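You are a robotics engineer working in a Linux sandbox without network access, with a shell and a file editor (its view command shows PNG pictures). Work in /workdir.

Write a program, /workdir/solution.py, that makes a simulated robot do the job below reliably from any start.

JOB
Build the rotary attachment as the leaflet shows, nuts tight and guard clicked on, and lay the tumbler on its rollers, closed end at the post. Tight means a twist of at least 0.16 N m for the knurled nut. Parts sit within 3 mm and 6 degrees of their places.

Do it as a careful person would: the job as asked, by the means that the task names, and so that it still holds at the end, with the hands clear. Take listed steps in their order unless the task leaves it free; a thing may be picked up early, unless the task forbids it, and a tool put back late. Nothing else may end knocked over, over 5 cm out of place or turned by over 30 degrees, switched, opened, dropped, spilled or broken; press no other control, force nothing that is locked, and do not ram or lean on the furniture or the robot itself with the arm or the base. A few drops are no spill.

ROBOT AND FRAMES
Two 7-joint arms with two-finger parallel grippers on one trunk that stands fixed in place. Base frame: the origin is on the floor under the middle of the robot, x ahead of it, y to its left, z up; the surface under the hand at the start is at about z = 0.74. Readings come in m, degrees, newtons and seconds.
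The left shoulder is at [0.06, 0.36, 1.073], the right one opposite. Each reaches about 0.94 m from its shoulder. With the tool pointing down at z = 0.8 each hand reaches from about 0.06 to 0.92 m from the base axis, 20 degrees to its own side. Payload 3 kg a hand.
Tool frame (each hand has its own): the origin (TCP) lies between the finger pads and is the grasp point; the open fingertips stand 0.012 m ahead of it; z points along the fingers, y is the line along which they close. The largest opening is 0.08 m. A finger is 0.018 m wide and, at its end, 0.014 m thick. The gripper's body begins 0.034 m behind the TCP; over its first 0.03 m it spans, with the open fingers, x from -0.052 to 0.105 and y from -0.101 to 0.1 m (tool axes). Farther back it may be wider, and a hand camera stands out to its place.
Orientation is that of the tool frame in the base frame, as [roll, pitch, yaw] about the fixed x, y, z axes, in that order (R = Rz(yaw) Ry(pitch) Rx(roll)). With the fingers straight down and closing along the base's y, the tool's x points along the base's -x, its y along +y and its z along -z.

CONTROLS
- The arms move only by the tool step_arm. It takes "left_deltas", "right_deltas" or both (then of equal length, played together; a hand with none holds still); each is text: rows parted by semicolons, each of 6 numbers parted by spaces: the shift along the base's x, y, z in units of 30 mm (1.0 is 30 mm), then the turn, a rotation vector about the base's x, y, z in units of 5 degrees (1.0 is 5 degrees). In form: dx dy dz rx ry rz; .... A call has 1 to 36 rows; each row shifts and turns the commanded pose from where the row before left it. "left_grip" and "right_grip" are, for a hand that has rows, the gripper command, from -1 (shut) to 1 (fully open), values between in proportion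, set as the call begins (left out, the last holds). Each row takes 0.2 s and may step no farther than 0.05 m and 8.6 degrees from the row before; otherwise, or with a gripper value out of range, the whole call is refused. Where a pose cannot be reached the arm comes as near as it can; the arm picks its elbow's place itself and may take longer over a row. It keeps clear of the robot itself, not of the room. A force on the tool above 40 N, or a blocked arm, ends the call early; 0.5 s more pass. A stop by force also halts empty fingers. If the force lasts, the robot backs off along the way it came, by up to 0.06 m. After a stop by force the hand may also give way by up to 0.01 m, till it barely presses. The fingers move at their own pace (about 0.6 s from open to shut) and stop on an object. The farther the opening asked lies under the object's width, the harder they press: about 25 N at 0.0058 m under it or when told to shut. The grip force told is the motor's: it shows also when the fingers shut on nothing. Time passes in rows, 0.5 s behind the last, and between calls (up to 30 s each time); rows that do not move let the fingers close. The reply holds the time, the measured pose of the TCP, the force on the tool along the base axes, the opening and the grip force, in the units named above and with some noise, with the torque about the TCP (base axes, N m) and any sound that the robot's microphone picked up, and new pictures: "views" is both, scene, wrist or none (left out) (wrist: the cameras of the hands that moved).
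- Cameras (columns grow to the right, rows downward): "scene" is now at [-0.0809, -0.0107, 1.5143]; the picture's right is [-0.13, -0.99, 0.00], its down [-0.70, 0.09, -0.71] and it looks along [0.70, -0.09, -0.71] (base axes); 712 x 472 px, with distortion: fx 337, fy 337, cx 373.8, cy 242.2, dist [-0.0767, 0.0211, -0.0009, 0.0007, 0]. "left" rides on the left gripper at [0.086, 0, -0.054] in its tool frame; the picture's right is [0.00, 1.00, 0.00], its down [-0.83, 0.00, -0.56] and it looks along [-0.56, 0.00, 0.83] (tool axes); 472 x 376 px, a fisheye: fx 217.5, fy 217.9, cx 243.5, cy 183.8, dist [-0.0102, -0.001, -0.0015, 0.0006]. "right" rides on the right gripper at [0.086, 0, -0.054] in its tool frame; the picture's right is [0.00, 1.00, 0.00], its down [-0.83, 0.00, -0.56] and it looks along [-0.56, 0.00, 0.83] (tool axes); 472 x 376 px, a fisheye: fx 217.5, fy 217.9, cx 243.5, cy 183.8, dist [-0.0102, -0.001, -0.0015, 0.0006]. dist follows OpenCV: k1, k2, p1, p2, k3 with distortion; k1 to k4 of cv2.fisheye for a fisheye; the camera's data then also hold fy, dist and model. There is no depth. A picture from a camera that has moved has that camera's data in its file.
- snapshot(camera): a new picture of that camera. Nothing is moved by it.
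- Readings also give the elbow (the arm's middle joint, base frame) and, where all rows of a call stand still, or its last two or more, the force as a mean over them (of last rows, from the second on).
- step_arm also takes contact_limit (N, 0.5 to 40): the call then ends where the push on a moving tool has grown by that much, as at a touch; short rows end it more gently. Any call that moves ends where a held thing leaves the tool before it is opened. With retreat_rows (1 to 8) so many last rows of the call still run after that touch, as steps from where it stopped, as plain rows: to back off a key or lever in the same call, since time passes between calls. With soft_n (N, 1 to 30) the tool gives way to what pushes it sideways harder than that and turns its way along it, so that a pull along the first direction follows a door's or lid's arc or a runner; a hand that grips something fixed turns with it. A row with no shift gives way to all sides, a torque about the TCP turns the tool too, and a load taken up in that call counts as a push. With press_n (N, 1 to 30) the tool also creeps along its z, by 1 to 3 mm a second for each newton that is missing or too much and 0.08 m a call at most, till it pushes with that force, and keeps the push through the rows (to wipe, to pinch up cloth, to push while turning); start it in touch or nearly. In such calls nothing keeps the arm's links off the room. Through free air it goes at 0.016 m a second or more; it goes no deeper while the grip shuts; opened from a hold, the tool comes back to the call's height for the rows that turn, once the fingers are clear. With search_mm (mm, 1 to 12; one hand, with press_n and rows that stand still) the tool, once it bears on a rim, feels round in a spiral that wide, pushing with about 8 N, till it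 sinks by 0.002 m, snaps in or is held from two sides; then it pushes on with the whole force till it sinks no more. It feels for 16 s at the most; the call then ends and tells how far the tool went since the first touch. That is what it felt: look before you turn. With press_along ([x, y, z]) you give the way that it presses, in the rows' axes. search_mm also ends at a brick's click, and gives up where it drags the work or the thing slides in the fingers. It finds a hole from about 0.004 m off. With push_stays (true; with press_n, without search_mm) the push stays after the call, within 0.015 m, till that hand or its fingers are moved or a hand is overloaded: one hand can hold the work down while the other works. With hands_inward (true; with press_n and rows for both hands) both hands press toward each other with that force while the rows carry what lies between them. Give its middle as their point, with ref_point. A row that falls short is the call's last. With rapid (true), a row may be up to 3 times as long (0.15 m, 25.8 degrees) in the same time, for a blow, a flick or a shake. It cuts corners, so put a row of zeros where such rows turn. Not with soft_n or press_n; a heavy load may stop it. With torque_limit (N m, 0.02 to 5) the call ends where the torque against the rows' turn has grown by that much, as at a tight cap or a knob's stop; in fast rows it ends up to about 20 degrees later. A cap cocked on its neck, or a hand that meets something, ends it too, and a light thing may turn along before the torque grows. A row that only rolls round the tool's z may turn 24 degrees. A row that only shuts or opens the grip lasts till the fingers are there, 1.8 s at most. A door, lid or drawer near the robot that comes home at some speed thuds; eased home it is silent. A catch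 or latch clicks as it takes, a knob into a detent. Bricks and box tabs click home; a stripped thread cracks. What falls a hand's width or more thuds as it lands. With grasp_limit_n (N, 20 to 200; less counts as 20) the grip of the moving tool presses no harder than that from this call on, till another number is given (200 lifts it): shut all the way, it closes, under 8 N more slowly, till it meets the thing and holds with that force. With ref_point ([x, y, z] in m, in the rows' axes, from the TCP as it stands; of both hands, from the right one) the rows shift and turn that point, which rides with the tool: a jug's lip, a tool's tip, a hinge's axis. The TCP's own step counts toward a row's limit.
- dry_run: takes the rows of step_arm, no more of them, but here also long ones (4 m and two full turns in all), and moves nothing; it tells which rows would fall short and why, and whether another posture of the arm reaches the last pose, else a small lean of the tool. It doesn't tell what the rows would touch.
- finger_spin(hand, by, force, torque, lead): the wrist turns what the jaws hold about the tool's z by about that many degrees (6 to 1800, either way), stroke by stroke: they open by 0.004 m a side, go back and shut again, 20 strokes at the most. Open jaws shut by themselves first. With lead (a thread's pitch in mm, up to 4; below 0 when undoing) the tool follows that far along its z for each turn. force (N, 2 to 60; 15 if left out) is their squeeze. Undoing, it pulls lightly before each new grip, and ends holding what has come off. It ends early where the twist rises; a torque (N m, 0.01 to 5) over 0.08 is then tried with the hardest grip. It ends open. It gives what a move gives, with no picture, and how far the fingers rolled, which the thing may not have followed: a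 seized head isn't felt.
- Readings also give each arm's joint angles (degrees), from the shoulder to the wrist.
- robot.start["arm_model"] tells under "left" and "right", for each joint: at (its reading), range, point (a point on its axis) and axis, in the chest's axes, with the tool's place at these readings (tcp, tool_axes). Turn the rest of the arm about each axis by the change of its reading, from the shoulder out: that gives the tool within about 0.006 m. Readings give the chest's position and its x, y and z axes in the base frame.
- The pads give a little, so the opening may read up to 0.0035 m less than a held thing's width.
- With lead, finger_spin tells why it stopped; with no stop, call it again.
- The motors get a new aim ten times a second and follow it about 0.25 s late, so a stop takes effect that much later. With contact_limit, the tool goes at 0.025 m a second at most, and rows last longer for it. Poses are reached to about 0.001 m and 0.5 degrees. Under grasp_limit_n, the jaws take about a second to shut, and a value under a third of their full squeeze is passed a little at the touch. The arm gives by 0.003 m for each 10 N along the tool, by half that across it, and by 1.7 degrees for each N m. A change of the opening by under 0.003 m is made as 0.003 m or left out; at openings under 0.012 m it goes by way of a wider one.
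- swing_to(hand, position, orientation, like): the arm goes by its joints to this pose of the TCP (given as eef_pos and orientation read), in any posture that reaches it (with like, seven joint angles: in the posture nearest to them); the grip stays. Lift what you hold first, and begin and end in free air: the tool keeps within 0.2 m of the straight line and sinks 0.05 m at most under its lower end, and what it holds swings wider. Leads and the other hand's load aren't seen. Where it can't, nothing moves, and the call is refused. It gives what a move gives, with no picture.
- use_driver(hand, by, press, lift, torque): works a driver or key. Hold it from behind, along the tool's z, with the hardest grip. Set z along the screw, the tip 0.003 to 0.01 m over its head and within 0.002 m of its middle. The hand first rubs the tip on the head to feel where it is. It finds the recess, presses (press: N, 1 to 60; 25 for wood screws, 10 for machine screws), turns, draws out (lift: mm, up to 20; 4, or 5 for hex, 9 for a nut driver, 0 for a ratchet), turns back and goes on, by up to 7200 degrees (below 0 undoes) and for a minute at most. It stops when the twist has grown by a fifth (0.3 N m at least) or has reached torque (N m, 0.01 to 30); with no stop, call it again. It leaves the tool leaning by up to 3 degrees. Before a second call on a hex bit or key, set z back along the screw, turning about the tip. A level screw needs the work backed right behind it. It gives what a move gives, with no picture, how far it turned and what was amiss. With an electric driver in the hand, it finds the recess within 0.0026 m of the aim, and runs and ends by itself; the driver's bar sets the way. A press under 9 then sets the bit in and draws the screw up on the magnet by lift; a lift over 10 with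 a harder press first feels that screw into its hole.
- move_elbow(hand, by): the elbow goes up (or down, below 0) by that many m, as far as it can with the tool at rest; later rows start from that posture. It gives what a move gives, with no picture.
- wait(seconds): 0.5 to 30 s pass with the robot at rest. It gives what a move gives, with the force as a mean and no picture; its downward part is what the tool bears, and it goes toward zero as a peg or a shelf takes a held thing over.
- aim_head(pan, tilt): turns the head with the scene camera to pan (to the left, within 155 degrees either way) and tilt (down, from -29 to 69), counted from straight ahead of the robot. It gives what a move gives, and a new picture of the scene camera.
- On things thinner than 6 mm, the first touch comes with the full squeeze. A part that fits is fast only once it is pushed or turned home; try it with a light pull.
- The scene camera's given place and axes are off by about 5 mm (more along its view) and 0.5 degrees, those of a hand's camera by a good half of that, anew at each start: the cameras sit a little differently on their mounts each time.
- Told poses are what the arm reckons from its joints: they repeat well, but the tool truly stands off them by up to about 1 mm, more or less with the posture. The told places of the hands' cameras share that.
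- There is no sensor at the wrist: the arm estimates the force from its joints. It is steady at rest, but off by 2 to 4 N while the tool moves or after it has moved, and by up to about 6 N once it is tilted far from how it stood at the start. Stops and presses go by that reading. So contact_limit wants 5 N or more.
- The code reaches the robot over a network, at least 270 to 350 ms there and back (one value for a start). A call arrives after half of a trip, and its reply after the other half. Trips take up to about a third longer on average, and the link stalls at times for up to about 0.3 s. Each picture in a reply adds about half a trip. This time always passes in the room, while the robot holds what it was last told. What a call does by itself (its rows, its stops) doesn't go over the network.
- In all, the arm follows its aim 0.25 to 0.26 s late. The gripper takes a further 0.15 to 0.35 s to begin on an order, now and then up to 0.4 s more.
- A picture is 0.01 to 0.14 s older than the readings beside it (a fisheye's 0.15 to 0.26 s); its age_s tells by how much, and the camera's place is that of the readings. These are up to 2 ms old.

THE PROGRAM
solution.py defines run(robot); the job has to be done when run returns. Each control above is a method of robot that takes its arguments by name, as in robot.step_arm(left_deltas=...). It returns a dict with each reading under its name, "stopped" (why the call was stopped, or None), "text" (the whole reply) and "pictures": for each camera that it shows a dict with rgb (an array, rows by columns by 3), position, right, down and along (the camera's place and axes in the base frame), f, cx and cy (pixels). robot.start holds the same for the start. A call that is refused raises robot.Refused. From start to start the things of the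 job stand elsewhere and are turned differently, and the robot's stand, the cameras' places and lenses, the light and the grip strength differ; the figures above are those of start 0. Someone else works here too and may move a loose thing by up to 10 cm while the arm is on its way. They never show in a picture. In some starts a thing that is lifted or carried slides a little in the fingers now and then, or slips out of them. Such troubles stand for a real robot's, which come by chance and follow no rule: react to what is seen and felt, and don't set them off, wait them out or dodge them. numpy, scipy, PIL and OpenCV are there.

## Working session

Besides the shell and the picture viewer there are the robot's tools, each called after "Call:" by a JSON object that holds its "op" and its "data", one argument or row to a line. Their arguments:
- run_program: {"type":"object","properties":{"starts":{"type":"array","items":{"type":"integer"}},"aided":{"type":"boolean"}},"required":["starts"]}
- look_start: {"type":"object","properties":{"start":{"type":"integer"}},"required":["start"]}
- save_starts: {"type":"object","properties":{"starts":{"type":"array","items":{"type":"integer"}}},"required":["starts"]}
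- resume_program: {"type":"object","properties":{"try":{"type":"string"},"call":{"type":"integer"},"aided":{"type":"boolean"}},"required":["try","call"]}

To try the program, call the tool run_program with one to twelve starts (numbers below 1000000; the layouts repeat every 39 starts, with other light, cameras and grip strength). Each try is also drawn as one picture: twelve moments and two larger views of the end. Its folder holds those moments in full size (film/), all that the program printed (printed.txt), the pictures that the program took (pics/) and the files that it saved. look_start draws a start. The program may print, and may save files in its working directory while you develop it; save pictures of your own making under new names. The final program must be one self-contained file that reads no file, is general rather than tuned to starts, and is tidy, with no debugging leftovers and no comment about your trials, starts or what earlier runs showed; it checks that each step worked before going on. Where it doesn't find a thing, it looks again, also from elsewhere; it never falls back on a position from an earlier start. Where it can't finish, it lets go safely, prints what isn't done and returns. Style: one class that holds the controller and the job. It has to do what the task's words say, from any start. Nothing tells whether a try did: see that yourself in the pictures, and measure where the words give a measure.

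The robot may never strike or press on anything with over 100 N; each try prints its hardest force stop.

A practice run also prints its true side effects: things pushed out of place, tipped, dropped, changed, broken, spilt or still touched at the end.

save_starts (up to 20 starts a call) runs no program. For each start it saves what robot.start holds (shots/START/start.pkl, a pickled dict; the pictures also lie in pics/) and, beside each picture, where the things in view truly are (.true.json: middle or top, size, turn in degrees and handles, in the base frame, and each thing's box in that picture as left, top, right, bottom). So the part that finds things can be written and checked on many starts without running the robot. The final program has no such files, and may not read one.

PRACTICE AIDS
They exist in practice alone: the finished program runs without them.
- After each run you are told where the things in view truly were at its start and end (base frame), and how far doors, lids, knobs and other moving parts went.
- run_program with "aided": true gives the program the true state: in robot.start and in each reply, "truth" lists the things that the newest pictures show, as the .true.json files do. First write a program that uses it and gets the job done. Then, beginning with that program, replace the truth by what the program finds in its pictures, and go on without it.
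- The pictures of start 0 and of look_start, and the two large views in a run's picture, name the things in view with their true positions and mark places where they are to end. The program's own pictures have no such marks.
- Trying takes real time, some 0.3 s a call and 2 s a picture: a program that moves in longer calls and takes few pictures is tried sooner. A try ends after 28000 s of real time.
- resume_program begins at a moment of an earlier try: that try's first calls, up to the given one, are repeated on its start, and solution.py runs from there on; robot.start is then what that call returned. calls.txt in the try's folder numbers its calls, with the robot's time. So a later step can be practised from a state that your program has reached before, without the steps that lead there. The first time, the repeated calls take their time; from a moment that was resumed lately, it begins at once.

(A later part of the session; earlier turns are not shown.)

```bash
cd /workdir; cat parts/d_plan.py
```

```text
# ----------------------------------------------------------------------------- reach and clearance

DOWN = np.diag([-1.0, 1.0, -1.0])
REACH = 0.709
AREA = ((0.42, 1.04), (-0.54, 0.58))
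MAP_CORNER, MAP_SIZE = np.array([0.3, -0.7]), (850, 1450)
PAD_CENTRE = 3 * MM
PUT_SPARE = 6 * MM


def pointing(yaw, lean):
    """A tool orientation: straight down with the camera toward the robot, leaned forward, then turned."""
    return rot(Z, yaw) @ rot(Y, -lean) @ DOWN


def posture(hand, tools):
    """For tool poses: the wrist centres, their distance from the shoulder and the last joint's angle."""
    shoulder = np.array([0.06, 0.36 * HANDS[hand], 1.073])
    along = tools[..., :3, 2]
    flange = tools[..., :3, 3] - 0.21 * along
    backward = unit(shoulder - flange)
    forearm = backward + 0.5 * Z
    offset = unit(forearm - (forearm * along).sum(-1, keepdims=True) * along)
    wrist = flange + 0.088 * offset
    roll = np.degrees(np.arctan2((offset * tools[..., :3, 1]).sum(-1), (offset * tools[..., :3, 0]).sum(-1)))
    return wrist, np.linalg.norm(wrist - shoulder, axis=-1), (roll * HANDS[hand] + 225) % 360 - 225


def blend(hand, a, b, pace=0.045):
    """Poses that ease from a to b, at most a pace apart, turning the way round that the last joint allows."""
    tilts, yaws = [], []
    for pose in (a, b):
        tilt = swing(-Z, pose[:3, 2])
        upright = tilt.T @ pose[:3, :3]
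        yaw = math.degrees(math.atan2(-upright[0, 1], upright[1, 1]))
        heading = math.degrees(math.atan2(pose[1, 3] - 0.36 * HANDS[hand], pose[0, 3] - 0.06))
        expected = heading + posture(hand, pose)[2] * HANDS[hand]
        tilts.append(rotvec(tilt))
        yaws.append(expected + (yaw - expected + 180) % 360 - 180)
    turn = math.hypot(yaws[1] - yaws[0], math.degrees(np.linalg.norm(tilts[1] - tilts[0])))
    count = math.ceil(1.5 * max(np.linalg.norm(b[:3, 3] - a[:3, 3]) / pace, turn / 8, 0.1))
    times = np.arange(1, count + 1) / count
    return [frame(a[:3, 3] + t * (b[:3, 3] - a[:3, 3]),
                  cv2.Rodrigues(tilts[0] + t * (tilts[1] - tilts[0]))[0] @ rot(Z, yaws[0] + t * (yaws[1] - yaws[0])) @ DOWN)
            for t in times * times * (3 - 2 * times)]


def way_out(tool):
    """The direction nearest to straight up in which the pads slide along what they hold."""
    return unit(Z - tool[2, 1] * tool[:3, 1])


def widened(heights, radius):
    return cv2.dilate(heights, cv2.getStructuringElement(cv2.MORPH_ELLIPSE, (2 * radius + 1,) * 2))


def relief_of(things, strangers=None):
    """The height map of the table with these things on it."""
    heights = np.full(MAP_SIZE, TABLE, np.float32) if strangers is None else strangers.copy()
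    for thing in things:
        key = np.round(thing.pose, 4).tobytes()
        if getattr(thing, 'relief', (None,))[0] != key:
            points = (carry(thing.pose, thing.kind.skin)[:, :2] - MAP_CORNER) / MM
            low = np.clip(points.min(0).astype(int), 0, np.array(MAP_SIZE) - 1)
            high = np.clip(points.max(0).astype(int) + 2, low + 1, MAP_SIZE)
            xs, ys = (MAP_CORNER[i] + np.arange(low[i], high[i]) * MM for i in (0, 1))
            thing.relief = key, low, from_above(thing.kind.shape, thing.pose, xs, ys)[0]
        _, (i, j), relief = thing.relief
        patch = heights[i:i + relief.shape[0], j:j + relief.shape[1]]
        np.maximum(patch, relief, out=patch)
    return heights


def terrain(things, strangers):
    """That height map, widened by several margins, with the reach and the spare opening that plans may use."""
    heights = relief_of(things, strangers)
    near = widened(heights, 5)
    clear = widened(near, 7)
    return Record(bare=heights, close=widened(heights, 2), near=near, clear=clear, far=cv2.dilate(clear, np.ones((85, 85))),
                  slack=0, spare=10 * MM)


def tight(ground):
    """The same ground with the least margins that will do."""
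    return ground if ground.slack else Record(**{**vars(ground), 'close': ground.bare, 'near': ground.close, 'slack': 1, 'spare': 4.5 * MM})


def levelled(kind, pose):
    """The nearest pose in which a thing has one of its resting sides down."""
    up = pose[2, :3]
    if kind.round and abs(up[2]) < 0.7:
        rest = unit(up * [1, 1, 0])
    else:
        rest = np.eye(3)[np.abs(up).argmax()] * np.sign(up[np.abs(up).argmax()])
    return turned(pose, swing(pose[:3, :3] @ rest, Z), carry(pose, kind.middle))


def settled(kind, pose, heights, eye):
    """A pose slid along the line of sight until the thing bears on a height map."""
    points = carry(pose, kind.skin)
    floor = np.min([under(heights, points + 2 * MM * side) for side in (X, -X, Y, -Y)], 0)
    rises = floor - points[:, 2]
    rise = rises[rises < 12 * MM].max(initial=TABLE - points[:, 2].min())
    sight = carry(pose, kind.middle) - eye
    return shifted(pose, rise * sight / sight[2])


def under(layer, points):
    """The values of a map under points."""
    i = np.clip((points[..., 0] - MAP_CORNER[0]) / MM + 0.5, 0, MAP_SIZE[0] - 1).astype(np.int32)
    j = np.clip((points[..., 1] - MAP_CORNER[1]) / MM + 0.5, 0, MAP_SIZE[1] - 1).astype(np.int32)
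    return layer[i, j]


def headroom(heights, points):
    """How far the lowest of each set of points stands above a height map."""
    return (points[..., 2] - under(heights, points)).min(-1)


def spread_over(poses, points):
    """Points carried by each of many poses."""
    poses = np.asarray(poses, np.float32)
    return points.astype(np.float32) @ poses[:, :3, :3].transpose(0, 2, 1) + poses[:, None, :3, 3]


@lru_cache(None)
def hand_points(opening_mm):
    """Points on the fingers at an opening, and points on the rest of the hand."""
    body = np.vstack([skin(HAND_BODY[:-1], 10 * MM), skin(HAND_BODY[-1:], 18 * MM)])
    return skin(fingers(opening_mm * MM), 5.5 * MM), body[gap(HAND_BODY, body) > -MM]


def crowding(tools, opening, ground):
    """A cost for how near the hand comes to things in each tool pose; infinite where it would touch."""
    tips, body = hand_points(round(opening / MM))
    tips = spread_over(tools, tips)
    rows = np.nonzero(headroom(ground.close, tips) > (0.8 - ground.slack) * MM)[0]
    tips, body = tips[rows], spread_over(tools[rows], body)
    cost = np.full(len(tools), np.inf)
    cost[rows] = (0.7 * (headroom(ground.near, tips) < 2 * MM) + 0.2 * (headroom(ground.clear, tips) < 2 * MM)
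                  + np.clip(1 - headroom(ground.clear, body) / (12 * MM), 0, 1.5))
    cost[rows[headroom(ground.near, body) < (2.5 - 1.5 * ground.slack) * MM]] = np.inf
    return cost


def rate(hand, tools, opening, ground):
    """A cost for each tool pose; infinite where the arm cannot take it or the hand would touch something."""
    wrist, stretch, roll = posture(hand, tools)
    lean = np.degrees(np.arccos(np.clip(-tools[:, 2, 2], -1, 1)))
    able = (stretch < REACH + 4 * MM * ground.slack) & (stretch > 0.3) & (np.abs(roll + 45) < 153 + 6 * ground.slack)
    able &= (lean < 68 + 6 * ground.slack) & (headroom(ground.far, wrist[:, None]) > 0.06)
    cost = np.where(able, (lean / 30) ** 2 + (np.maximum(stretch - 0.68, 0) / 0.02) ** 2 + ((roll + 40) / 190) ** 4, np.inf)
    cost[able] += crowding(tools[able], opening, ground)
    return cost


def grasps_of(kind):
    """The ways to hold a kind of thing: tool poses in its frame, with the widths and costs."""
    if not hasattr(kind, 'grasps'):
        pad = np.array([(x, 0, z) for x in range(-7, 8, 2) for z in range(-4, 11, 2)]) * MM
        found = []
        for (point, axis, width, cost), sign in itertools.product(kind.pinches, (1,) if len(kind.turns) > 1 else SIDES):
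            tips, body = hand_points(width + 6)
            for lean, back in itertools.product(np.arange(-180, 180, 7.5), (0, 3, 6, 9)):
                along = rot(axis, lean) @ -Z
                tool = frame(np.array(point) * MM - (PAD_CENTRE + back * MM) * along,
                             np.array([np.cross(sign * axis, along), sign * axis, along]).T)
                touch = (gap(kind.shape, carry(tool, pad + width * MM / 2 * Y)) < 0.5 * MM).mean()
                if (touch > 0.14 and gap(kind.shape, carry(tool, body[body[:, 2] > -0.09])).min() > 3 * MM
                        and gap(kind.shape, carry(tool, tips)).min() > 1.5 * MM):
                    found.append((tool, width * MM, cost + back / 8 + (0.12 / touch) ** 2))
        kind.grasps = Record(**dict(zip(('tool', 'width', 'cost'), map(np.array, zip(*found)))))
    return kind.grasps


def alike(kind, pose):
    """The poses in which a thing looks the same as in this one."""
    if not kind.round:
        return pose @ kind.turns
    level = math.degrees(math.atan2(pose[2, 1], pose[2, 0])) if abs(pose[2, 2]) < 0.995 else 0
    return np.array([pose @ frame(turn=rot(Z, level + a)) for a in np.arange(0, 360, 15 if abs(pose[2, 2]) > 0.5 else 5)])


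def holds(hand, kind, poses, grips, widths, spare, ground):
    """For each pose of a thing and each grip on it: the least cost and the tool pose that has it."""
    costs = np.full((len(poses), len(grips)), np.inf)
    tools = np.zeros(costs.shape + (4, 4))
    for row, pose in enumerate(poses):
        options = alike(kind, pose)[None] @ grips[:, None]
        tilt = np.degrees(np.arcsin(np.clip(np.abs(options[..., 2, 1]), 0, 1)))
        cost = np.full(tilt.shape, np.inf)
        for width in np.unique(widths):
            chosen = (widths == width)[:, None] & (tilt < (35 if ground.slack and not kind.round else 8 + 4 * ground.slack)) & (options[..., 2, 2] < -0.25)
            if chosen.any():
                cost[chosen] = rate(hand, options[chosen], min(width + spare, 0.08), ground) + tilt[chosen] / 15
        costs[row], tools[row] = cost.min(1), options[np.arange(len(grips)), cost.argmin(1)]
    return costs, tools


def hold(hand, kind, pose, grip, opening, ground):
    """The best tool pose that holds a thing in this pose with this grip; None if there is none."""
    for margins in (ground, tight(ground)):
        costs, tools = holds(hand, kind, [pose], grip[None], np.array([opening]), 0, margins)
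        if np.isfinite(costs[0, 0]):
            return tools[0, 0]
    return None


def free_spots(kind, up, ground, table_top, dislike, count=14):
    """Poses in which a thing can be set down on bare, level ground, in the least disliked places."""
    upright = abs(up[2]) > 0.9
    yaws = (0,) if upright and kind.round else range(0, 180 if upright and len(kind.turns) == 2 else 360, 30)
    models = np.array([resting(kind, up, yaw, (0, 0, 0)) for yaw in yaws])
    points = spread_over(models, skin(kind.shape, 9 * MM))
    places = np.array(list(itertools.product(np.arange(0.53, 0.92, 0.012), np.arange(-0.4, 0.52, 0.012), [0])))
    places = places[under(table_top, places)]
    chosen, poses = [], []
    for place in places[np.argsort(dislike(places))]:
        if len(chosen) < count and all(np.linalg.norm(place - other) > 0.04 for other in chosen):
            floor = under(ground.bare, points + place).min(1)
            level = (under(ground.clear, points + place).max(1) < floor + MM) & (floor < TABLE + 0.015)
            level &= under(table_top, points + place).all(1)
            poses += [shifted(model, place + height * Z) for model, height in zip(models[level], floor[level])]
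            chosen += [place] * int(level.any())
    return poses


def distance_from(point):
    """A dislike of places that grows with their distance from a point."""
    return lambda places: 3 * np.linalg.norm(places[..., :2] - point[:2], axis=-1)


def grasp_costs(hand, kind, pose, spare, ground):
    """The cost of each grasp on a thing in a pose."""
    grasps = grasps_of(kind)
    return holds(hand, kind, [pose], grasps.tool, grasps.width, spare, ground)[0][0]


def leg_costs(hand, kind, known, spots, spare, ground):
    """The cost of each grasp at each spot, added to what it costs at the leg's other end; only the likeliest are tried."""
    grasps = grasps_of(kind)
    options = alike(kind, spots[0])[None] @ grasps.tool[:, None]
    steepness = np.where(np.abs(options[..., 2, 1]) < 0.14, options[..., 2, 2], 1).min(1)
    merit = np.where(steepness < -0.37, known + grasps.cost + 2 * steepness, np.inf)
    chosen = np.argsort(merit)[:min(24, np.isfinite(merit).sum())]
    costs = np.full((len(spots), len(known)), np.inf)
    if len(chosen):
        costs[:, chosen] = (known + grasps.cost)[chosen] + holds(hand, kind, spots, grasps.tool[chosen], grasps.width[chosen], spare, ground)[0]
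    return costs


def floor_votes(views, things, points):
    """For each point: how many views see past it at all, and how many see table, table or bench, or anything known."""
    votes = np.zeros(points.shape[:-1] + (4,), int)
    for view in views:
        if view.floor is None or view.floor[0] != len(things):
            table = likeness(view, 'table') > 0.4
            floor = table | (likeness(view, 'bench') > 0.4)
            plain = np.maximum(floor | (likeness(view, 'yellow') > 0.3), covered(view, [(t.kind.shape, t.pose) for t in things], 3))
            view.floor = len(things), np.dstack([open_field(view), table, floor, plain]).astype(np.float32)
        seen = sample(view.floor[1], project(view, points)) > 0.5
        votes += seen & seen[..., :1] & (np.linalg.norm(points - eye_of(view)[:3, 3], axis=-1, keepdims=True) < 0.55)
    return votes


def coarse_grid():
    xs, ys = (MAP_CORNER[i] + np.arange(2, MAP_SIZE[i], 4) * MM for i in (0, 1))
    return np.stack(np.meshgrid(xs, ys, [TABLE], indexing='ij'), -1)[:, :, 0]


def full_size(layer):
    return cv2.resize(layer, MAP_SIZE[::-1], interpolation=cv2.INTER_NEAREST)


def table_outlines(views):
    """Two maps: where things can safely be put on the robot's own table, and where any table top is."""
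    votes, maps = floor_votes(views, [], coarse_grid()), []
    for bare, rim in ((votes[..., 1], 11), (votes[..., 2], 3)):
        bare = cv2.morphologyEx((bare > 0.6 * votes[..., 0]).astype(np.uint8), cv2.MORPH_OPEN, np.ones((5, 5)))
        top = np.zeros(bare.shape, np.uint8)
        cv2.fillConvexPoly(top, cv2.convexHull(cv2.findNonZero(bare)), 1)
        maps.append(full_size(cv2.erode(top, np.ones((rim, rim)))) > 0)
    return maps


def carve(views, things, table_top):
    """A height map of whatever else stands on the table: the space through which no view sees past."""
    grid = coarse_grid()
    votes = floor_votes(views, things, grid)
    standing = (under(table_top, grid) & (votes[..., 0] > 1) & (votes[..., 3] == 0)).astype(np.uint8)
    standing = cv2.morphologyEx(standing, cv2.MORPH_OPEN, np.ones((3, 3))) > 0
    heights = np.full(standing.shape, TABLE, np.float32)
    for level in np.arange(1, 20) * 0.01:
        heights[standing] = TABLE + level
        above = floor_votes(views, things, grid[standing] + level * Z)
        standing[standing] = (above[:, 0] > 0) & (above[:, 3] == 0)
    return full_size(heights)
```

```bash
cd /workdir; cat parts/e_job.py
```

```text
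# ----------------------------------------------------------------------------------------- the job

CAMERA_ON_TOOL = np.array([0.086, 0, -0.054]), unit([-0.56, 0, 0.83])
AS_TAKEN = (2 * MM, 0.2 * MM, 0.06 * MM, 0.001, 0.001, 0.002)
SLID = (0.06 * MM, 0.2 * MM, 3 * MM, 0.002, 0.1, 0.002)
SHOVED = (4 * MM, 0.2 * MM, 3 * MM, 0.002, 0.1, 0.002)
STAYING = (3 * MM, 3 * MM, 0.5 * MM, 0.0015, 0.0015, 0.03)
ON_PINS = (1 * MM, 1 * MM, 3 * MM, 0.04, 0.04, 0.03)
NEAR_SPANS = (12, 8, 5, 3, 1.5)
HOVER = 55 * MM
HOP_COST = 3.5
NUT_PITCH = 1 * MM
NUT_OPEN, NUT_SOFT = 31 * MM, 19.5 * MM
NUT_TWIST = 0.16


class RotaryBuilder:
    """Drives the two arms through the leaflet's steps. A step that goes wrong raises RuntimeError."""

    def __init__(self, robot):
        self.robot = robot
        self.reply = robot.start
        self.cameras = {}
        self.aims = {hand: self.tool(hand) for hand in HANDS}
        self.things = []
        self.base = None
        self.desk = self.table_top = None
        self.strangers = None
        self.working = None
        self.held = None
        self.heard = ''
        self.setbacks = 0
        self.chance = np.random.default_rng(0)

    def note(self, text):
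        print(f'{self.reply["clock"]:6.1f} s  {text}')

    # Moving

    def tool(self, hand):
        turn = Rotation.from_euler('xyz', self.reply[f'{hand}_orientation'], degrees=True)
        return frame(self.reply[f'{hand}_eef_pos'], turn.as_matrix())

    def opening(self, hand):
        return self.reply[f'{hand}_width']

    def play(self, hand, poses, opening=None, look=False, **options):
        """Steps a hand through poses, a row each. Tells whether it got through without a stop."""
        poses = list(poses) + [poses[-1]] * look
        if opening is not None:
            options[f'{hand}_grip'] = float(np.clip(opening / 0.04 - 1, -1, 1))
        for first in range(0, len(poses), 36):
            path = [self.aims[hand]] + poses[first:first + 36]
            rows = [np.r_[(b[:3, 3] - a[:3, 3]) / 0.03, np.degrees(rotvec(b[:3, :3] @ a[:3, :3].T)) / 5]
                    for a, b in zip(path, path[1:])]
            options[f'{hand}_deltas'] = ';'.join(' '.join(f'{v:.4f}' for v in row) for row in rows)
            if look and first + 36 >= len(poses):
                options['views'] = 'wrist'
            try:
                self.reply = self.robot.step_arm(**options)
            except self.robot.Refused as refusal:
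                raise RuntimeError(f'a move was refused: {refusal}')
            self.heard += str(self.reply.get('heard') or '')
            self.follow(hand, path, 'press_n' in options or 'soft_n' in options)
            if self.held:
                self.held.pose = self.tool(hand) @ self.held.in_hand
                if self.opening(hand) < self.held.width - 5 * MM:
                    raise RuntimeError(f'the {self.held.kind.name} slipped out of the fingers')
            if self.reply['stopped']:
                return False
        return True

    def follow(self, hand, path, yielding):
        """Keeps track of the commanded pose, which the tool misses by a little each time."""
        tool, aim = self.tool(hand), path[-1]
        miss = tool[:3, 3] - aim[:3, 3]
        if "row's line" in self.reply['text']:
            way = unit(aim[:3, 3] - path[0][:3, 3])
            self.aims[hand] = shifted(aim, way * (miss @ way))
        elif yielding or self.reply['stopped'] or 'measured one' in self.reply['text'] or np.linalg.norm(miss) > 0.012:
            self.aims[hand] = tool
        elif np.linalg.norm(miss) < 2 * MM:
            turn = cv2.Rodrigues(0.25 * rotvec(tool[:3, :3] @ aim[:3, :3].T))[0]
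            self.aims[hand] = frame(aim[:3, 3] + 0.25 * miss, turn @ aim[:3, :3])
        else:
            self.aims[hand] = aim

    def move(self, hand, pose, pace=0.045, **options):
        return self.play(hand, blend(hand, self.aims[hand], pose, pace), **options)

    def grip(self, hand, opening, rows=1):
        self.play(hand, [self.aims[hand]] * rows, opening)

    def home_in(self, hand, *poses):
        """Moves slowly through some poses nearby."""
        stops = [self.aims[hand], *poses]
        if not self.play(hand, [pose for a, b in zip(stops, stops[1:]) for pose in blend(hand, a, b, 0.02)]):
            raise RuntimeError(f'the {hand} hand was stopped: {self.reply["stopped"]}')

    def others(self, *excepted):
        return [thing for thing in self.things if all(thing is not other for other in excepted)]

    def ground(self, *without):
        return terrain(self.others(self.held, *without), self.strangers)

    def travel(self, hand, goal, opening=None, look=False):
        """Takes a hand up, over everything on the way, and down to a pose."""
        if self.working not in (None, hand):
            self.park(self.working)
        self.working = hand
        start = self.aims[hand]
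        points = np.vstack(hand_points(round(max(self.opening(hand), opening or 0) / MM)))
        if self.held:
            points = np.vstack([points, carry(self.held.in_hand, self.held.kind.skin)])
        corners = [start, goal]
        if np.linalg.norm(goal[:2, 3] - start[:2, 3]) > 6 * MM or np.linalg.norm(rotvec(goal[:3, :3] @ start[:3, :3].T)) > 0.1:
            track, ground = np.array([start] + blend(hand, start, goal, 0.012)), self.ground()
            room = np.minimum(headroom(ground.clear, spread_over(track, points)) - 15 * MM,
                              headroom(ground.far, posture(hand, track)[0][:, None]) - 0.06)
            if room.min() < 0:
                level = (track[:, 2, 3] - room).max()
                corners[1:1] = [shifted(pose, (level - pose[2, 3]) * Z) for pose in corners if pose[2, 3] < level]
        path = [pose for a, b in zip(corners, corners[1:]) for pose in blend(hand, a, b)]
        if not self.play(hand, path, opening, look):
            raise RuntimeError(f'the {hand} hand was stopped on its way: {self.reply["stopped"]}')
        if np.linalg.norm(self.tool(hand)[:3, 3] - goal[:3, 3]) > 0.01:
            raise RuntimeError(f'the {hand} hand did not get to its place')

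    def park(self, hand):
        self.working = hand
        self.travel(hand, frame((0.42, 0.45 * HANDS[hand], 1.0), pointing(0, 0)))
        self.working = None

    # Looking

    def view(self, hand):
        """The newest picture of a hand's camera."""
        if hand not in (self.reply.get('pictures') or {}):
            self.reply = {**self.reply, **self.robot.snapshot(camera=hand)}
        picture, tool = self.reply['pictures'][hand], self.tool(hand)
        return view_of(picture, self.cameras.setdefault(hand, camera_of(picture, tool)), tool, self.opening(hand))

    def look_at(self, hand, point, yaw, distance=0.28):
        """A view of a point, from as near to the asked side as the arm allows; None if it allows none."""
        tools, costs = [], []
        for turn, lean, away in itertools.product(range(-90, 91, 15), (-15, 0, 15), (1, 1.2, 1.5)):
            R = pointing(yaw + turn, lean)
            tools.append(frame(point - R @ (CAMERA_ON_TOOL[0] + away * distance * CAMERA_ON_TOOL[1]), R))
            costs.append(abs(turn) / 25 + 6 * (away - 1))
        tools = np.array(tools)
        tools[:, 2, 3] = np.maximum(tools[:, 2, 3], TABLE + (0.09 if self.strangers is not None else 0.17))
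        costs = costs + rate(hand, np.array([shifted(tool, -0.025 * Z) for tool in tools]), 0.08, self.ground())
        if not np.isfinite(costs.min()):
            return None
        self.travel(hand, tools[costs.argmin()], 0.08, look=True)
        return self.view(hand)

    def locate(self, thing, views, spans, askew=True):
        """Fits a loose thing to the views: level on what it stands on, or askew if that matches clearly better."""
        kind, others = thing.kind, self.others(thing)
        heights, eye = relief_of(others), np.mean([eye_of(view)[:3, 3] for view in views], 0)
        free = Record(kind=kind, pose=thing.pose, quality=0)
        if askew or kind.loose:
            fit([free], views, others, [ASKEW], spans)
        best = Record(kind=kind, pose=settled(kind, levelled(kind, free.pose), heights, eye) if kind.seats else free.pose)
        fit([best], views, others, [RESTING], spans)
        distance, turn = mismatch(kind, best.pose, free.pose)
        if free.quality > best.quality + 0.04 and (distance > 5 * MM or turn > 4):
            best, bearing = free, settled(kind, free.pose, heights, eye)
            if abs(bearing[2, 3] - free.pose[2, 3]) < 5 * MM:
                best.pose = bearing
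        thing.pose, thing.quality, thing.support = best.pose, best.quality, best.support

    def believable(self, thing, views):
        """Whether a find is well inside two of the views, and not inside some known thing."""
        seen = sum(sample(open_field(view), project(view, middle(thing))) > 0.5 for view in views)
        rivals = [other for other in self.things if other.kind.seats and thing.kind.seats]
        return thing.quality > CONVINCING and seen > 1 and not any(overlap(thing, other) for other in rivals)

    def seek(self, kind, views, wanted, area=AREA, thorough=False):
        """Up to so many things of a kind that these views show and that are not known yet, best first."""
        found = []
        for up in kind.rests:
            symmetric = abs(up[2]) > 0.9 and (len(kind.turns) > 1 or kind is LEAFLET)
            good = 0
            for guess in itertools.islice(scan(kind, up, views, self.things, area, self.table_top), wanted + 4):
                tried = [Record(kind=kind, pose=turned(guess, rot(Z, flip), carry(guess, kind.pivot)), seat=None)
                         for flip in ((0,) if symmetric else (0, 180))]
                for thing in tried:
                    self.locate(thing, views, (10, 6, 4), thorough)
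                    if thing.quality > 0.6 * CONVINCING:
                        self.locate(thing, views, (4, 2.5, 1.5), thorough)
                best = max(tried, key=lambda thing: thing.quality)
                best.quality -= 0.04 * (up is not kind.rests[0])
                if self.believable(best, views):
                    rivals = [other for other in found if overlap(best, other)]
                    if all(other.quality < best.quality for other in rivals):
                        found = [other for other in found if not overlap(best, other)] + [best]
                    good += best.quality > CERTAIN
                if good >= wanted:
                    break
            if good >= wanted and not (kind.loose or thorough):
                break
        return sorted(found, key=lambda thing: -thing.quality)[:wanted]

    def look_around(self, thing):
        """Two near views of a thing, from different sides."""
        point = middle(thing)
        return [view for yaw in (-45, 45) if (view := self.look_at(self.hand_for(point[1]), point, yaw, 0.18))]

    def hand_for(self, y):
        return 'left' if y > 0.1 or (y > -0.1 and self.working == 'left') else 'right'

    def hunt(self, kind, near):
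        """Looks for one more thing of a kind: from several sides around a point, then all over the table."""
        around = np.clip([(near[i] - 0.18, near[i] + 0.18) for i in (0, 1)], *np.transpose(AREA)[..., None])
        rounds = [(around, [(near[0], near[1], yaw) for yaw in (0, 70, -70)])]
        for y in sorted((-0.25, 0.05, 0.35), key=lambda y: abs(y - near[1])):
            rounds.append((AREA, [(x, y, yaw) for x, yaw in ((0.6, 45), (0.85, 0), (0.7, -45))]))
        for area, stops in rounds:
            views = []
            for x, y, yaw in stops:
                views += filter(None, [self.look_at(self.hand_for(y), np.array([x, y, TABLE]), yaw)])
                for thing in self.seek(kind, views, 2, area, thorough=True) if len(views) > 1 else ():
                    if thing.quality > CERTAIN or yaw < 0:
                        self.things.append(thing)
                        self.locate(thing, self.look_around(thing) or views, NEAR_SPANS)
                        if thing.quality > CONVINCING:
                            cell = (middle(thing)[1::-1] - MAP_CORNER[::-1]) / MM
                            cv2.circle(self.strangers, cell.astype(int).tolist(), int(kind.radius / MM) + 15, TABLE, -1)
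                            return thing
                        self.things.pop()
        raise RuntimeError(f'no {kind.name} was found')

    def survey(self):
        """Looks over the table from all sides of the base."""
        views = [self.view(hand) for hand in HANDS]
        further = [(hand, np.array([x, 0.15 * side, TABLE])) for x in (0.75, 0.6, 0.9) for hand, side in HANDS.items()]
        while not self.find_base(views):
            if not further:
                raise RuntimeError('the base was not found')
            views += filter(None, [self.look_at(*further.pop(0), 0, 0.4)])
        centre = self.base.pose[:3, 3]
        stations = {'right': (((-0.02, -0.30), 0), ((-0.02, -0.12), 80), ((-0.12, -0.12), 40), ((-0.04, -0.05), -15)),
                    'left': (((0.04, 0.30), 0), ((-0.12, 0.30), 20), ((-0.10, 0.10), -85), ((-0.03, 0.08), 0))}
        self.map_table([view for hand, stops in stations.items() for offset, yaw in stops
                        if (view := self.look_at(hand, centre + (*offset, 0), yaw))])

    def find_base(self, views):
        ways = [Record(kind=BASE, pose=guess @ frame(turn=rot(Z, flip)), seat=None)
                for guess in itertools.islice(scan(BASE, Z, views, [], AREA), 1) for flip in (0, 180)]
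        for way in ways:
            fit([way], views, [], [RESTING], spans=(12, 8, 5, 3))
        ways = [way for way in ways if way.quality > 0.2]
        if ways:
            self.base = max(ways, key=lambda way: way.quality)
            self.things = [self.base]
        return bool(ways)

    def map_table(self, views):
        """Calibrates the hand cameras on the base, then finds the parts and whatever else stands about."""
        cameras = list(self.cameras.values())
        self.find_base(views)
        fit(self.things, views, [], [RESTING], spans=(8, 6, 4, 2.5, 1.5), cameras=cameras)
        if self.base.quality < CONVINCING:
            raise RuntimeError('the base was not recognised')
        self.things += self.seek(LEAFLET, views, 1, ((self.base.pose[0, 3] + 0.06, AREA[0][1] + 0.05), AREA[1]))
        self.desk, self.table_top = table_outlines(views)
        for kind in (TRAY, ROLLER, TUMBLER, MOTOR, GUARD, BAR, POST, BLOCK, NUT):
            self.things += self.seek(kind, views, len(kind.seats) or 1)
        for roller in self.loose(ROLLER):
            if roller.pose[2, 3] > TABLE + 0.018:
                yaw = math.degrees(math.atan2(roller.pose[1, 2], roller.pose[0, 2]))
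                self.things.append(Record(kind=CRADLE, pose=frame((*roller.pose[:2, 3], TABLE), rot(Z, yaw)), seat=None))
        sure = [thing for thing in self.things if any(thing.kind is kind for kind in (BASE, TRAY, BLOCK, MOTOR, GUARD, POST))]
        fit(sure, views, self.things, [RESTING] * len(sure), spans=(2.5, 1.5), cameras=cameras)
        self.strangers = carve(views, self.things, self.table_top)

    def loose(self, kind):
        return [thing for thing in self.things if thing.kind is kind and thing.seat is None]

    def seated(self, kind=None):
        return [thing for thing in self.things if thing.seat is not None and (kind is None or thing.kind is kind)]

    def sight_base(self, views):
        """Brings the place of the base, and of all that sits on it, up to date."""
        fixed = [thing for thing in self.seated() if not thing.kind.round]
        shape = BASE.shape + [moved(solid, thing.seat) for thing in fixed for solid in thing.kind.shape]
        yaw = math.degrees(math.atan2(self.base.pose[1, 0], self.base.pose[0, 0]))
        whole = Record(kind=Record(shape=shape, middle=BASE.middle), pose=frame((*self.base.pose[:2, 3], TABLE), rot(Z, yaw)))
        fit([whole], views, self.others(self.base, *fixed), [STAYING], (8, 5, 3, 1.5))
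        if whole.quality < 0.8 * CONVINCING:
            tries = [Record(kind=whole.kind, pose=guess @ frame(turn=rot(Z, flip)))
                     for guess in [self.base.pose, *itertools.islice(scan(BASE, Z, views, [], AREA), 1)] for flip in (0, 180)]
            for other in tries:
                fit([other], views, self.others(self.base, *self.seated()), [RESTING], (25, 16, 10, 6, 3, 1.5))
            whole = max(tries, key=lambda other: other.quality)
            if whole.quality < CONVINCING:
                return False
        self.base.pose, self.base.quality = whole.pose, whole.quality
        for thing in self.seated():
            thing.pose = self.base.pose @ thing.seat
        return True

    def sight_held(self, view):
        """Finds how the held thing sits in the fingers: as it was taken, unless the view shows that it slid."""
        thing, best = self.held, Record(merit=-1)
        axes, pads, taken = view.tool[:3, :3] @ thing.axes, carry(view.tool, PAD_CENTRE * Z), view.tool @ thing.taken
        pinched = Record(shape=thing.kind.shape, middle=carry(inverse(taken), pads))
        slides = itertools.product(((SLID, 0.04), (SHOVED, 0.09)), (0, 12, -12, 25, -25), (2 * MM, 7 * MM, 12 * MM))
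        for (spreads, doubt), turn, down in [((AS_TAKEN, 0), 0, 0), *slides]:
            guess = Record(kind=pinched, pose=shifted(turned(taken, rot(axes[:, 1], turn), pads), -down * axes[:, 2]))
            fit([guess], [view], self.others(thing), [spreads], NEAR_SPANS, axes)
            across, _, up = (middle(guess) - pads) @ axes / MM
            guess.merit = guess.quality - doubt - min(0.1, 0.01 * across ** 2) - np.clip(0.05 * (up - 0.5), 0, 0.1)
            best = max(best, guess, key=lambda option: option.merit)
            if best.merit > 0.7 and down:
                break
        thing.quality = best.quality
        if best.quality < 0.8 * CONVINCING:
            raise RuntimeError(f'the {thing.kind.name} is not seen clearly in the fingers')
        thing.pose, thing.in_hand = best.pose, inverse(view.tool) @ best.pose

    # Planning

    def cheapest(self, hand, thing, costs, targets, ground, final=False):
        """The leg with the least of these costs, which are given by target and grasp."""
        target, grasp = np.unravel_index(costs.argmin(), costs.shape)
        grasps = grasps_of(thing.kind)
        leg = Record(cost=costs.min() + 0.3 * (self.working not in (None, hand)), hand=hand, thing=thing, ground=ground,
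                     grip=grasps.tool[grasp], width=grasps.width[grasp], target=targets[target], final=final)
        leg.tools = [hold(hand, thing.kind, pose, leg.grip, leg.width + spare, ground)
                     for pose, spare in ((thing.pose, ground.spare), (leg.target, PUT_SPARE))]
        return leg

    def route(self, thing, goal, ground):
        """The first leg of the cheapest way to a goal: straight there, or by way of a spot on the table."""
        kind = thing.kind
        picks = {hand: grasp_costs(hand, kind, thing.pose, ground.spare, ground) for hand in HANDS}
        picks = {hand: costs + self.setbacks * self.chance.random(len(costs)) for hand, costs in picks.items()}
        puts = {hand: grasp_costs(hand, kind, goal, PUT_SPARE, ground) for hand in HANDS}
        tilt = 0 if kind is ROLLER or kind is TUMBLER else angle(thing.pose[2, :3], goal[2, :3])
        extra = grasps_of(kind).cost + 2 * HOP_COST * (tilt > 12)
        legs = [self.cheapest(hand, thing, (picks[hand] + puts[hand] + extra)[None], [goal], ground, True) for hand in HANDS]
        if min(leg.cost for leg in legs) > HOP_COST + 2 and np.isfinite([*puts.values()]).any():
            dislike = distance_from(np.array([0.68, np.clip((middle(thing)[1] + goal[1, 3]) / 2, -0.05, 0.15)]))
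            for up in kind.rests:
                if (up is kind.rests[0] or angle(up, Z) < tilt - 30) and (spots := free_spots(kind, up, ground, self.desk, dislike)):
                    onward = np.min([leg_costs(hand, kind, puts[hand], spots, ground.spare, ground).min(1) for hand in HANDS], 0)
                    onward = np.minimum(onward, 25 + angle(up, kind.rests[0]) / 10) + dislike(np.array(spots)[:, :3, 3]) + HOP_COST
                    legs += [self.cheapest(hand, thing, leg_costs(hand, kind, picks[hand], spots, PUT_SPARE, ground) + onward[:, None],
                                           spots, ground) for hand in HANDS]
        best = min(legs, key=lambda leg: leg.cost)
        if not best.final:
            best.tools += self.cheapest(hand := min(HANDS, key=lambda h: puts[h].min()), thing, puts[hand][None], [goal], ground).tools[1:]
        return best

    def aside(self, thing, busy, ground):
        """A leg that takes a thing away from some busy points, and from where work is still to be done."""
        kind = thing.kind
        work = [middle(other) for other in self.others(thing) if other.kind.seats and other.seat is None]
        work = np.array(work + [carry(self.base.pose, (u * MM, 0, 0)) for u in ROWS * 2 + (-113,)] + list(busy) * 3)

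        def dislike(places):
            nearness = np.maximum(0, 1 - np.linalg.norm(places[:, None, :2] - work[:, :2], axis=2) / 0.18) ** 2
            return 15 * nearness.sum(1) + distance_from(middle(thing))(places) + 15 * np.maximum(0, places[:, 0] - 0.78)

        spots = free_spots(kind, kind.rests[0], ground, self.desk, dislike, 24)
        legs = [self.cheapest(hand, thing, dislike(np.array(spots)[:, :3, 3])[:, None]
                              + leg_costs(hand, kind, grasp_costs(hand, kind, thing.pose, ground.spare, ground), spots, PUT_SPARE, ground),
                              spots, ground) for hand in HANDS if spots]
        return min(legs, key=lambda leg: leg.cost, default=Record(cost=np.inf))

    def clear_plan(self, solve, kind):
        """What solve(ground maker) plans, unless a tall loose part should make way first: then the leg that moves it."""
        best = Record(cost=np.inf)
        for ground in (self.ground, lambda *without: tight(self.ground(*without)),
                       lambda *without: tight(terrain(self.others(*without), None))):
            best = min(best, solve(ground), key=lambda plan: plan.cost)
            if best.cost > HOP_COST + 3:
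                tall = [thing for thing in self.things if thing.kind.seats and thing.kind is not kind and thing.seat is None
                        and carry(thing.pose, thing.kind.skin)[:, 2].max() > TABLE + 0.03]
                free = solve(lambda *without: ground(*without, *tall))
                for thing in sorted(tall, key=lambda t: -middle(t)[2]) if free.cost + HOP_COST + 2 < best.cost else ():
                    if np.isinf(crowding(np.array(free.tools), free.width + PUT_SPARE, terrain([thing], None))).any():
                        leg = self.aside(thing, [tool[:3, 3] for tool in free.tools[:1] + free.tools[-1:]], ground(thing))
                        if np.isfinite(leg.cost):
                            return leg
            if best.cost < 25:
                break
        if np.isinf(best.cost):
            raise RuntimeError(f'no hand has room for the {kind.name}')
        return best

    def plan(self, kind, goal):
        """The next leg toward having one of the loose things of a kind at a goal."""
        def solve(ground):
            best = Record(cost=np.inf)
            for thing in sorted(self.loose(kind), key=lambda t: np.linalg.norm(middle(t) - goal[:3, 3])):
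                if best.cost > HOP_COST + 2:
                    best = min(best, self.route(thing, goal, ground(thing)), key=lambda leg: leg.cost)
            return best

        if not self.loose(kind):
            self.hunt(kind, self.base.pose[:3, 3])
        return self.clear_plan(solve, kind)

    def stroke(self, nut, ground):
        """The best clockwise stroke on a seated nut, long and with a deep grip: a hand and its tool poses, ten degrees apart."""
        grasps, options = grasps_of(NUT), []
        for hand, (grip, cost) in itertools.product(HANDS, zip(grasps.tool, grasps.cost)):
            if grip[2, 2] < -0.75:
                tools = np.array([frame(nut.pose[:3, 3], rot(Z, -yaw)) @ grip for yaw in range(0, 720, 10)])
                able = np.tile(np.isfinite(rate(hand, tools[:36], NUT_OPEN, ground)), 2)
                first, count = max(((i, np.argmin(np.r_[able[i:i + 28], False])) for i in range(36)), key=lambda run: run[1])
                cost = 2 * cost + (25 / (count - 1) if count > 3 else np.inf) + 6 * (1 + grip[2, 2]) + 0.3 * (hand != self.working)
                options.append(Record(cost=cost, hand=hand, tools=list(tools[first:first + count]), width=0.022, thing=nut))
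        return min(options, key=lambda option: option.cost)
```

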